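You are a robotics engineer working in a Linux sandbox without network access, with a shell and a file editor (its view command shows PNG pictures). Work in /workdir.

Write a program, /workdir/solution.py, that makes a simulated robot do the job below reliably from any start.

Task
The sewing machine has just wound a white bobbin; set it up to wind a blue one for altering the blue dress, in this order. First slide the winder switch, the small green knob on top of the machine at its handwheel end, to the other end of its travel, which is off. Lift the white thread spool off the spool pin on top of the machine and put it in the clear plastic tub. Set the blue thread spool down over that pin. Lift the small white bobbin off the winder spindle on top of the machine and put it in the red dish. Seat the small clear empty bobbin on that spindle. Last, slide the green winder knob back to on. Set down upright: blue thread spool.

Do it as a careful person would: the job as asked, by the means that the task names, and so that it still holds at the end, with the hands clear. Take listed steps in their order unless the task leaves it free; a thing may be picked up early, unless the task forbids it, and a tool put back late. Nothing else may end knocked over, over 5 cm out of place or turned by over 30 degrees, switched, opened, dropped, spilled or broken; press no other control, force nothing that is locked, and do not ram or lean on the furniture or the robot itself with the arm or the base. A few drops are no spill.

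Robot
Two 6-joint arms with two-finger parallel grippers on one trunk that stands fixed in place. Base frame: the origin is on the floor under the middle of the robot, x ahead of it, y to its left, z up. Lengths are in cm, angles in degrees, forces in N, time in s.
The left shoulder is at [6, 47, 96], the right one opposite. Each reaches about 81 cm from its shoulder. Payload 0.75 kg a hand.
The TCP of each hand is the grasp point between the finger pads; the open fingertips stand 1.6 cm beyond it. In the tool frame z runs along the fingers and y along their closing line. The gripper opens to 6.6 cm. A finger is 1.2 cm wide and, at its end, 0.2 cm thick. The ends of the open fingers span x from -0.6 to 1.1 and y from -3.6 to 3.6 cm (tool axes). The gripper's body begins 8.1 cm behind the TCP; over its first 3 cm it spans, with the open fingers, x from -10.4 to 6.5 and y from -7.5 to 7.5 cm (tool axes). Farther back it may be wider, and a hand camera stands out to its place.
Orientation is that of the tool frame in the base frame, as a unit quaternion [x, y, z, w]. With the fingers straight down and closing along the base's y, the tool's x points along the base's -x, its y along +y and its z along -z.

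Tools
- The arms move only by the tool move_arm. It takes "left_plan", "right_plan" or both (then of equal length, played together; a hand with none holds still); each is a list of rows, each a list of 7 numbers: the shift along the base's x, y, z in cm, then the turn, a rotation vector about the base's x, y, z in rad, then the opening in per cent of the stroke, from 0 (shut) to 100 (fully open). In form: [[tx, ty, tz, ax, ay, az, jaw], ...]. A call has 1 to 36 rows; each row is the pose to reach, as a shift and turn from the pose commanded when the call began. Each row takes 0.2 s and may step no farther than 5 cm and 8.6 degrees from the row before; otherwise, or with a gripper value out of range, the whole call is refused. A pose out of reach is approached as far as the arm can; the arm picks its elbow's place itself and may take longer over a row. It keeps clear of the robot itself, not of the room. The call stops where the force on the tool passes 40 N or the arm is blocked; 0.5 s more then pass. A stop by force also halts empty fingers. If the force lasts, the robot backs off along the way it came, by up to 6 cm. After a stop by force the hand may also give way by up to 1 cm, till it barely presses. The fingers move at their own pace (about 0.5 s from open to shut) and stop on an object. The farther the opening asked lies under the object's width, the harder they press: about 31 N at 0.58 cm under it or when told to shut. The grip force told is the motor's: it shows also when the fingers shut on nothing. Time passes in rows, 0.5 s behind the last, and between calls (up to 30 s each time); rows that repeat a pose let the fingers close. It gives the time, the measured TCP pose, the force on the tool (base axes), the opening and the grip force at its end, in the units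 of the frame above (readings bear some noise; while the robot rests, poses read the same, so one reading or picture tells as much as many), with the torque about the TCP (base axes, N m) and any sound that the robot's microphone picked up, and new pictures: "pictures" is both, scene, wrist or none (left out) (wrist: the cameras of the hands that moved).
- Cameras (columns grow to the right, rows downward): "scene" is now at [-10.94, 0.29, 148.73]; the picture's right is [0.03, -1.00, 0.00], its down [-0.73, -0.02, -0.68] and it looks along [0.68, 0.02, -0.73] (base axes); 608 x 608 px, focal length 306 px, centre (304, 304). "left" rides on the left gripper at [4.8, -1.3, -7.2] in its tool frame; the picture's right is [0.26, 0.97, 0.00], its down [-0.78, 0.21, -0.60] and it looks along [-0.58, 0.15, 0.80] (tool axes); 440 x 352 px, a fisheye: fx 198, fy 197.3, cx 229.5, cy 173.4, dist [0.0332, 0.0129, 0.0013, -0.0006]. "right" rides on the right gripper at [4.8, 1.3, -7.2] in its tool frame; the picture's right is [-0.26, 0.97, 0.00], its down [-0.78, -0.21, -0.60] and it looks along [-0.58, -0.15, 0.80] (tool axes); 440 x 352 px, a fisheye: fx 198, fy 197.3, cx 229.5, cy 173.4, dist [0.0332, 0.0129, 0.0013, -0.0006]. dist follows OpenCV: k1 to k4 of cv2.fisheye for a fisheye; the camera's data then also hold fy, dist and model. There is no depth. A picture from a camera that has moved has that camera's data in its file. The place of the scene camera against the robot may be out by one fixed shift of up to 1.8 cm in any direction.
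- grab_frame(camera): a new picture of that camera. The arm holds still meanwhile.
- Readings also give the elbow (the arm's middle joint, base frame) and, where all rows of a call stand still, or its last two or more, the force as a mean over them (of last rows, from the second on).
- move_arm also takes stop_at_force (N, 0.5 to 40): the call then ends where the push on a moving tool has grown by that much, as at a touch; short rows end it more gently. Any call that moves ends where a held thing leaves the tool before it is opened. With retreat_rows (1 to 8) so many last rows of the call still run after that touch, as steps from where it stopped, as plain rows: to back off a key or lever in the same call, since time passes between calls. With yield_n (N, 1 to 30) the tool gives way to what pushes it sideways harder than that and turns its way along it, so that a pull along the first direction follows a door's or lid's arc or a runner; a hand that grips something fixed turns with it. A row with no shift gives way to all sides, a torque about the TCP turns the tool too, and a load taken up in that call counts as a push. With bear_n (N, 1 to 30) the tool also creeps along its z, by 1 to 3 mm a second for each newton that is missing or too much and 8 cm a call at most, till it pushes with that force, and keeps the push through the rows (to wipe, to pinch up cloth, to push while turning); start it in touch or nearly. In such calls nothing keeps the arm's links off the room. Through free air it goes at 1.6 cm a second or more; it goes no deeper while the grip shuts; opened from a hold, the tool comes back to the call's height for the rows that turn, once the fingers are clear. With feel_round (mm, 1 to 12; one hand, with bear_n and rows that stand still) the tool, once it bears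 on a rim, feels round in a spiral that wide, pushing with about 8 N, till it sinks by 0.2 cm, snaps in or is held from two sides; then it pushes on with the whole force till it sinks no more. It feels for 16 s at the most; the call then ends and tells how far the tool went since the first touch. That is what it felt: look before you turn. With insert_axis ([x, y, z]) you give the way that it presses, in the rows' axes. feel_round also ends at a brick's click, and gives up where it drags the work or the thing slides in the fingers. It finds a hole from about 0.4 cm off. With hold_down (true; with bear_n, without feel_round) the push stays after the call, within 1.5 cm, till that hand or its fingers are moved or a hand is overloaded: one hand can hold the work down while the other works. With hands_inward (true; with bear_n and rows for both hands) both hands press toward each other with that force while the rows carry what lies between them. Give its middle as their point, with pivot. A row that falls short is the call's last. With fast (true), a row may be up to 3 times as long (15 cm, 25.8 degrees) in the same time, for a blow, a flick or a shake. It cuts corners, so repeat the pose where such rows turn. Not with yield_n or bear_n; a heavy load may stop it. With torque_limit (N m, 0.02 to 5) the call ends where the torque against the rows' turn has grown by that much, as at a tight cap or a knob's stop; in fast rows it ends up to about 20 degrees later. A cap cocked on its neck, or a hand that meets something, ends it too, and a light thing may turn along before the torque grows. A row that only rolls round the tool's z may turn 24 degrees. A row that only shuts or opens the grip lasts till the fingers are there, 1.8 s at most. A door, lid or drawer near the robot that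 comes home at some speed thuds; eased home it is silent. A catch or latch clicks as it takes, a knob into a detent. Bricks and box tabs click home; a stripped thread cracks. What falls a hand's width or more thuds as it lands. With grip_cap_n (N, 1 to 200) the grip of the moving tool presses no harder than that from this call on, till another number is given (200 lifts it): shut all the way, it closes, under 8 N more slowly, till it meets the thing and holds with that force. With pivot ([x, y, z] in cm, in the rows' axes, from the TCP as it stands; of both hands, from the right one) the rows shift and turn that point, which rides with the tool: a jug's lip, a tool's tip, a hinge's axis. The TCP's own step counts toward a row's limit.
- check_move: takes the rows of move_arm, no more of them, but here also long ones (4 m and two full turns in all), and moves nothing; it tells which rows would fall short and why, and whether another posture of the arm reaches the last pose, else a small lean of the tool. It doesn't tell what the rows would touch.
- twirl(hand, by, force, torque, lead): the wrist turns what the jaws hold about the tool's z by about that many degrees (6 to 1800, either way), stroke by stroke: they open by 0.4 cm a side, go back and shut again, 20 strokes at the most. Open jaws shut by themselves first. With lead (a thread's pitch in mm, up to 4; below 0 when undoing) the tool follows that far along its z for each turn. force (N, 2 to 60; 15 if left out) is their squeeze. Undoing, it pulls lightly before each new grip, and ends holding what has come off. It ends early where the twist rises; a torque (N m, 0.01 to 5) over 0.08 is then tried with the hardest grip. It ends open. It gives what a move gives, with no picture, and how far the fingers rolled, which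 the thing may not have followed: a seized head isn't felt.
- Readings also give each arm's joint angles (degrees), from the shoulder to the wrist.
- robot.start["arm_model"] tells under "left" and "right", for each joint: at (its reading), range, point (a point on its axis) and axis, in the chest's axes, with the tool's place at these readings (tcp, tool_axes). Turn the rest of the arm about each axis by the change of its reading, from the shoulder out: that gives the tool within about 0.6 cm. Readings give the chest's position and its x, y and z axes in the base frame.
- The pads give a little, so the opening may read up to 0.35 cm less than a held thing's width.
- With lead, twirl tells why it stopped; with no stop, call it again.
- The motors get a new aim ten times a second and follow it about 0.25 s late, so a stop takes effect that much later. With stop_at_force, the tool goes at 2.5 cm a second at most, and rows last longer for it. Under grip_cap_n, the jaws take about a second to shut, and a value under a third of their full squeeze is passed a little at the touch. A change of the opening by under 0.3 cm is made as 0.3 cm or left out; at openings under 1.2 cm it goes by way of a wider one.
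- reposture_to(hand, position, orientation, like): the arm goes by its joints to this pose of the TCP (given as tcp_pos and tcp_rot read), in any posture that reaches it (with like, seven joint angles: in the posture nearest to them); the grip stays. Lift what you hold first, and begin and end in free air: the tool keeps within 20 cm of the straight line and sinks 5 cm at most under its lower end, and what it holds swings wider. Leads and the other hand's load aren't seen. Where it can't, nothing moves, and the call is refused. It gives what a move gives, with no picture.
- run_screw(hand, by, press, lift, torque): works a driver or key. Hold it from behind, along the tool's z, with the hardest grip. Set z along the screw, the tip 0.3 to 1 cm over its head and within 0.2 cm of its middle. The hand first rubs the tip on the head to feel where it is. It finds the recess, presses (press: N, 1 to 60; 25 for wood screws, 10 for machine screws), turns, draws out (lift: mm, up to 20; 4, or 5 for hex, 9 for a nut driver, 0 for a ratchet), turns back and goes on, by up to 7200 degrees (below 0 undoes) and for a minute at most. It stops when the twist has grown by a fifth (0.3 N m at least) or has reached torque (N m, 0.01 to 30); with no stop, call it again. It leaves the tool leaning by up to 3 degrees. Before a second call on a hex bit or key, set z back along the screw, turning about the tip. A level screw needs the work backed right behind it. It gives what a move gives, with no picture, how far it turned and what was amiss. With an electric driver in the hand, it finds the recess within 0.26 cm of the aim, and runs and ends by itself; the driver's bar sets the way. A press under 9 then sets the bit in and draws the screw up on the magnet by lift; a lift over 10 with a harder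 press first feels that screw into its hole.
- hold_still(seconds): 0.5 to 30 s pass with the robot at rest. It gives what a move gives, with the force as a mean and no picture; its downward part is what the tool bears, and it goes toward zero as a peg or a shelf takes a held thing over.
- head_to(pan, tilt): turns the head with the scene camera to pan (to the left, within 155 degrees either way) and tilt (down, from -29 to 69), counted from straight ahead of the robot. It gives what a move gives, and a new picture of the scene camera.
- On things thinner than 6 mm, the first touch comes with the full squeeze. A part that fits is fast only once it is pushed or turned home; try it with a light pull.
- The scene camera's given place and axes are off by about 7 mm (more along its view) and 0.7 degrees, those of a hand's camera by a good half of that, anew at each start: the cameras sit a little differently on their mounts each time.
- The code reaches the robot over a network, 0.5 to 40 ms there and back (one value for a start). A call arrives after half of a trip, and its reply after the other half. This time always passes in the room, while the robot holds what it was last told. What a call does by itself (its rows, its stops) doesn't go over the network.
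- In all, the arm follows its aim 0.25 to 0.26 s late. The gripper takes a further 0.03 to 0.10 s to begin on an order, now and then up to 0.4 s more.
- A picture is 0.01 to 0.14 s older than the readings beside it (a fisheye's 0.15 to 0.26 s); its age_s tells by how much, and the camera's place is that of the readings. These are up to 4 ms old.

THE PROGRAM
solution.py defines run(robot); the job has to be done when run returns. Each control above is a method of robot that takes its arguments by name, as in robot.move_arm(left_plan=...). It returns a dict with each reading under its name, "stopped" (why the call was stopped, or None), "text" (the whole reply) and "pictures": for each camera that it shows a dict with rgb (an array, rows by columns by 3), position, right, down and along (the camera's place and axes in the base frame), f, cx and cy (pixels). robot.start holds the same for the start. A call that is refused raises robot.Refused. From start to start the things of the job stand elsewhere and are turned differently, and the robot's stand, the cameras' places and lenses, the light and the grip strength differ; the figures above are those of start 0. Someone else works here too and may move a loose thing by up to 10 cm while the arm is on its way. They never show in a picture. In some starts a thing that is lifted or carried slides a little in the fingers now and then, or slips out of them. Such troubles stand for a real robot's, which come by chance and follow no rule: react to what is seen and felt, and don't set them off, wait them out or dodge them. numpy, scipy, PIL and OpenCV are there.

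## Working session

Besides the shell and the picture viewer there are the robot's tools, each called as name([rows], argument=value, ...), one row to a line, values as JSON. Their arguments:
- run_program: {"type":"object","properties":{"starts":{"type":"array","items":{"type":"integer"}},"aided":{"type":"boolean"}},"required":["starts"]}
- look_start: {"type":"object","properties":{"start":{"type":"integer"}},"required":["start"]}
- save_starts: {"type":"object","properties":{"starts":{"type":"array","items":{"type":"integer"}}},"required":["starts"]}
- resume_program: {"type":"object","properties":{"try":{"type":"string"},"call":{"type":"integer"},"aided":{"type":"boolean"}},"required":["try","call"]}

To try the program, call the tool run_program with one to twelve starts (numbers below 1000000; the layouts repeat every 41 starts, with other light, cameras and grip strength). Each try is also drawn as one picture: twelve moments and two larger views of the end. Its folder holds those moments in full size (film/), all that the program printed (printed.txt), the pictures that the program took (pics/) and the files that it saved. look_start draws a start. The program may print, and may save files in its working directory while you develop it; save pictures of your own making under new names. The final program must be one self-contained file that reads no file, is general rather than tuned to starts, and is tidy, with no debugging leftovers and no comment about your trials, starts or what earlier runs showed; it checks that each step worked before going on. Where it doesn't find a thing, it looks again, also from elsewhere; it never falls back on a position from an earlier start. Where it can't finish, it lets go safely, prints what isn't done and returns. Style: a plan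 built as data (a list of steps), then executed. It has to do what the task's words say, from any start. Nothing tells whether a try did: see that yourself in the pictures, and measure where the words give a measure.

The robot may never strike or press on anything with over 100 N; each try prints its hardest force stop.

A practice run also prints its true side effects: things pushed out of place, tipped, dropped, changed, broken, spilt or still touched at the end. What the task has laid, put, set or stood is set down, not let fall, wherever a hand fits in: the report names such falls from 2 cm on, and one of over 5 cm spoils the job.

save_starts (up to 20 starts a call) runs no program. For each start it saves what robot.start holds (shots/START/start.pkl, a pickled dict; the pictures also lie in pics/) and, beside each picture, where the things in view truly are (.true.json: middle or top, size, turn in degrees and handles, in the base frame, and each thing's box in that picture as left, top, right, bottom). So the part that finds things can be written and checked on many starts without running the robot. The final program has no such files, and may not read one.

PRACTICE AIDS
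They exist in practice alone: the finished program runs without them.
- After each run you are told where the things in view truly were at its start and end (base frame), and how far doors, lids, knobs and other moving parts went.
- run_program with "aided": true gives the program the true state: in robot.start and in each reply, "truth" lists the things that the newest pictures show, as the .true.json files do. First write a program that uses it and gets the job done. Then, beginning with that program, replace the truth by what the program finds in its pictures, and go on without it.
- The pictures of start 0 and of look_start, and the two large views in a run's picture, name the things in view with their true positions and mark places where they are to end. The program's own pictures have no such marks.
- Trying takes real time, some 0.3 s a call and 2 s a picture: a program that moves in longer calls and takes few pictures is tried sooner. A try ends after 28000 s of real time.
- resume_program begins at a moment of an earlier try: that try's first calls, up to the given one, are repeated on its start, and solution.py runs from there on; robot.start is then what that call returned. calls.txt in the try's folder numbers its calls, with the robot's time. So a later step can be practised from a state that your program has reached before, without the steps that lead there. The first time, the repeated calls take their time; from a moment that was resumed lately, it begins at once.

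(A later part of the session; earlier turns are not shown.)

View /tmp/sw.png

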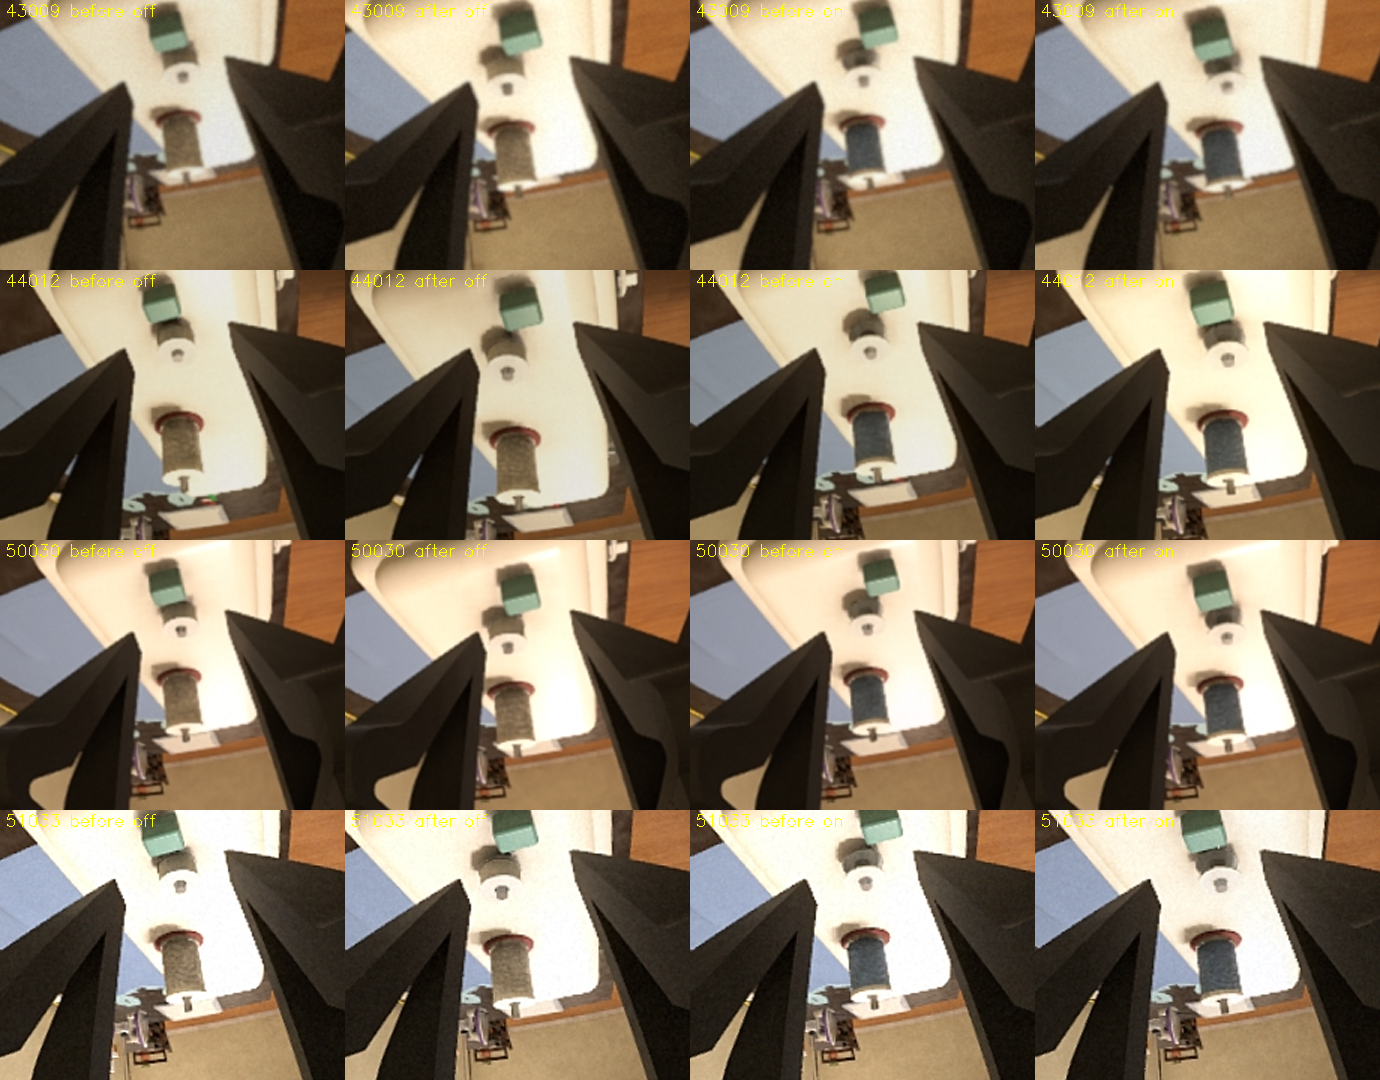

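```bash
cd /workdir; cat > /tmp/cs.py <<'E'
import cv2, glob, numpy as np, os
for s in (49027,51033):
    p=[x for x in sorted(glob.glob(f'runs/024_start{s}/pics/*.png')) if 'scene' not in x and '/000_' not in x]
    t=[]
    for f in p:
        im=cv2.resize(cv2.imread(f)[50:270,110:350],(156,143),interpolation=cv2.INTER_AREA)
        cv2.putText(im,os.path.basename(f)[:5],(3,12),0,0.42,(0,255,255),1)
        t.append(im)
    while len(t)%9: t.append(np.zeros_like(t[0]))
    cv2.imwrite(f'/tmp/cs{s}.png',np.vstack([np.hstack(t[i:i+9]) for i in range(0,len(t),9)]))
E
python /tmp/cs.py; cat runs/024_*/printed.txt | sort | uniq -c | cut -c1-150 | head
```

```text
     12 done: the machine is set up to wind the blue bobbin
```

View /tmp/cs49027.png

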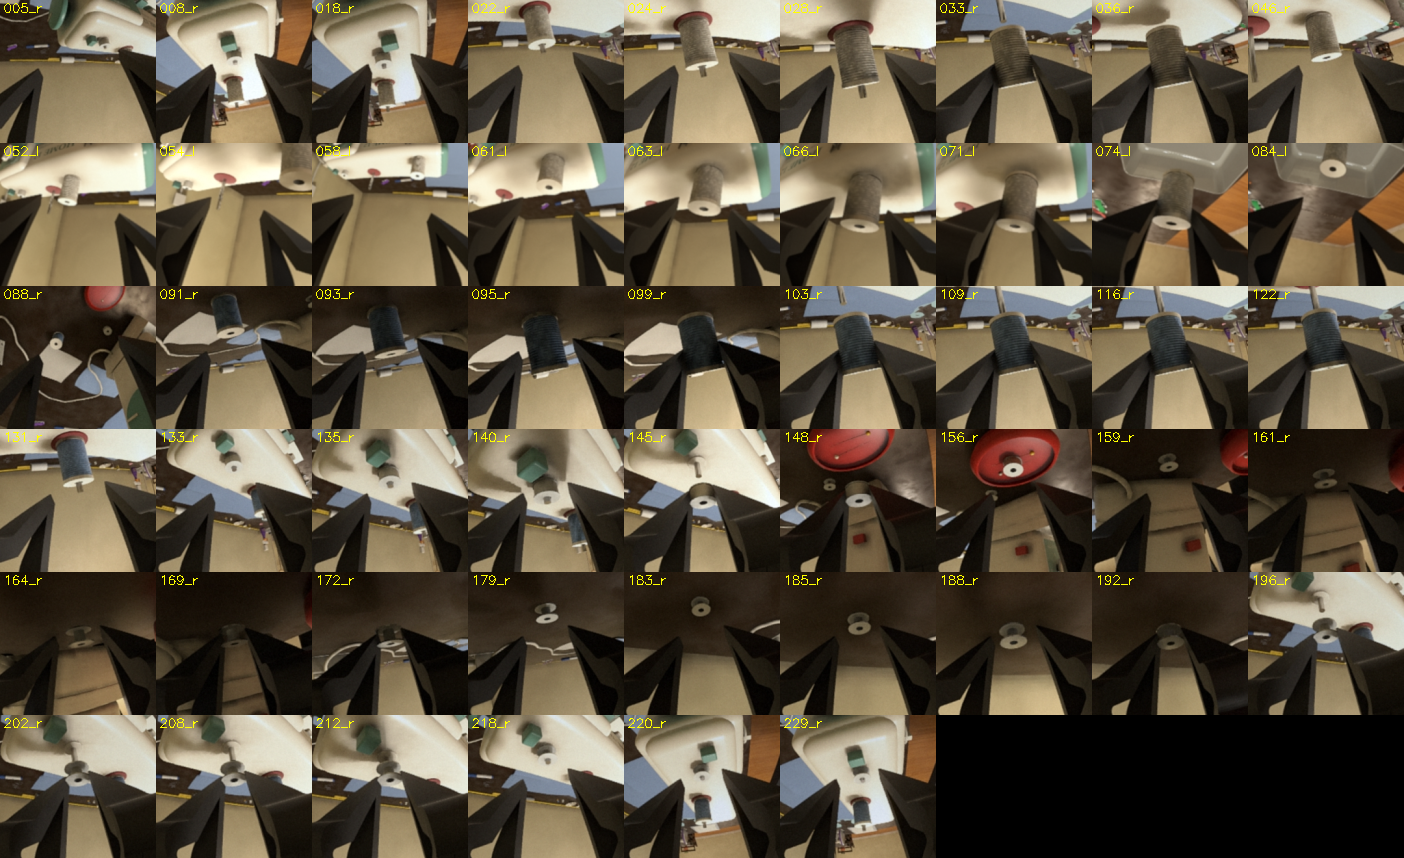

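View /tmp/cs51033.png

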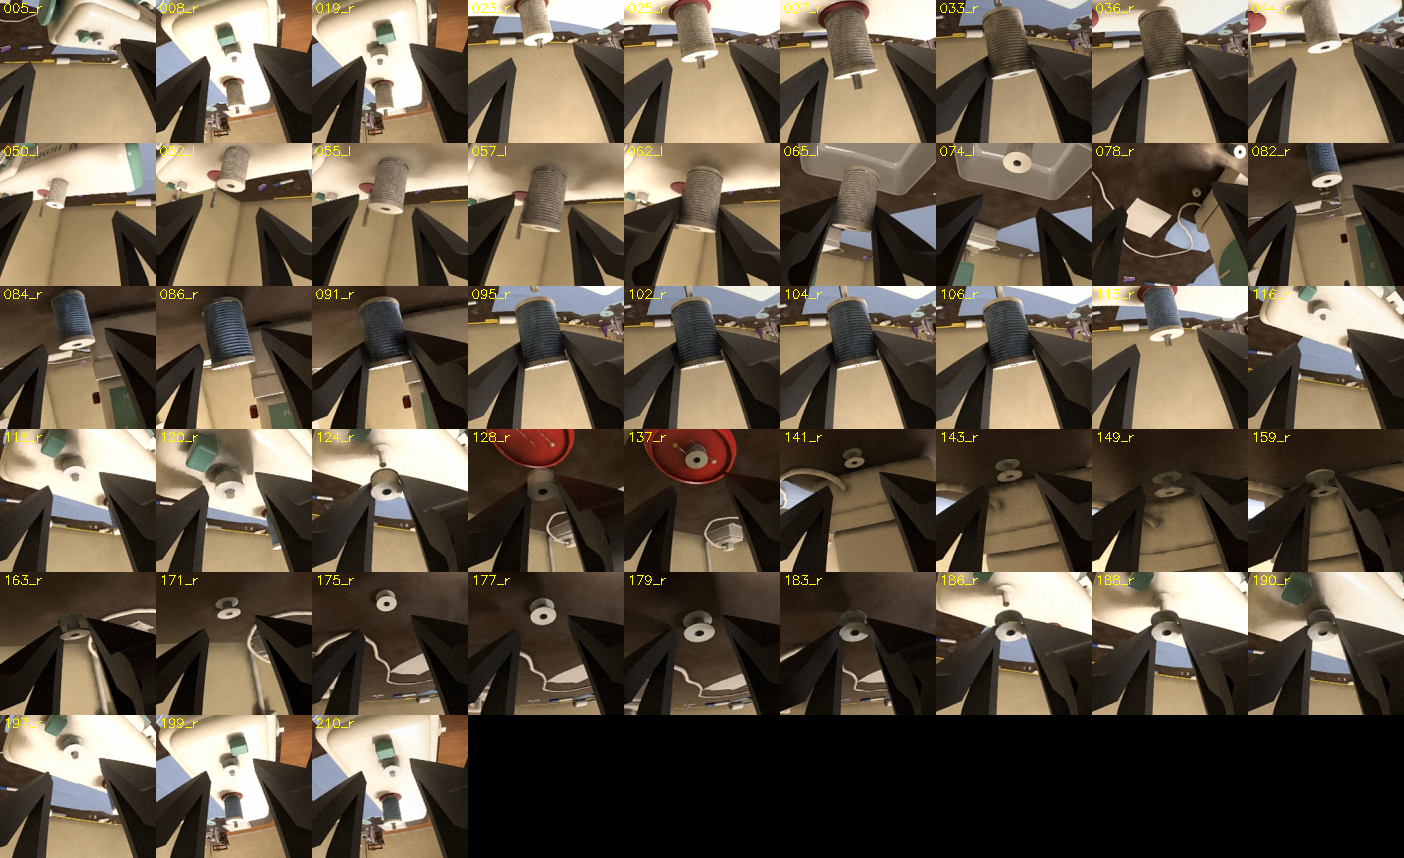

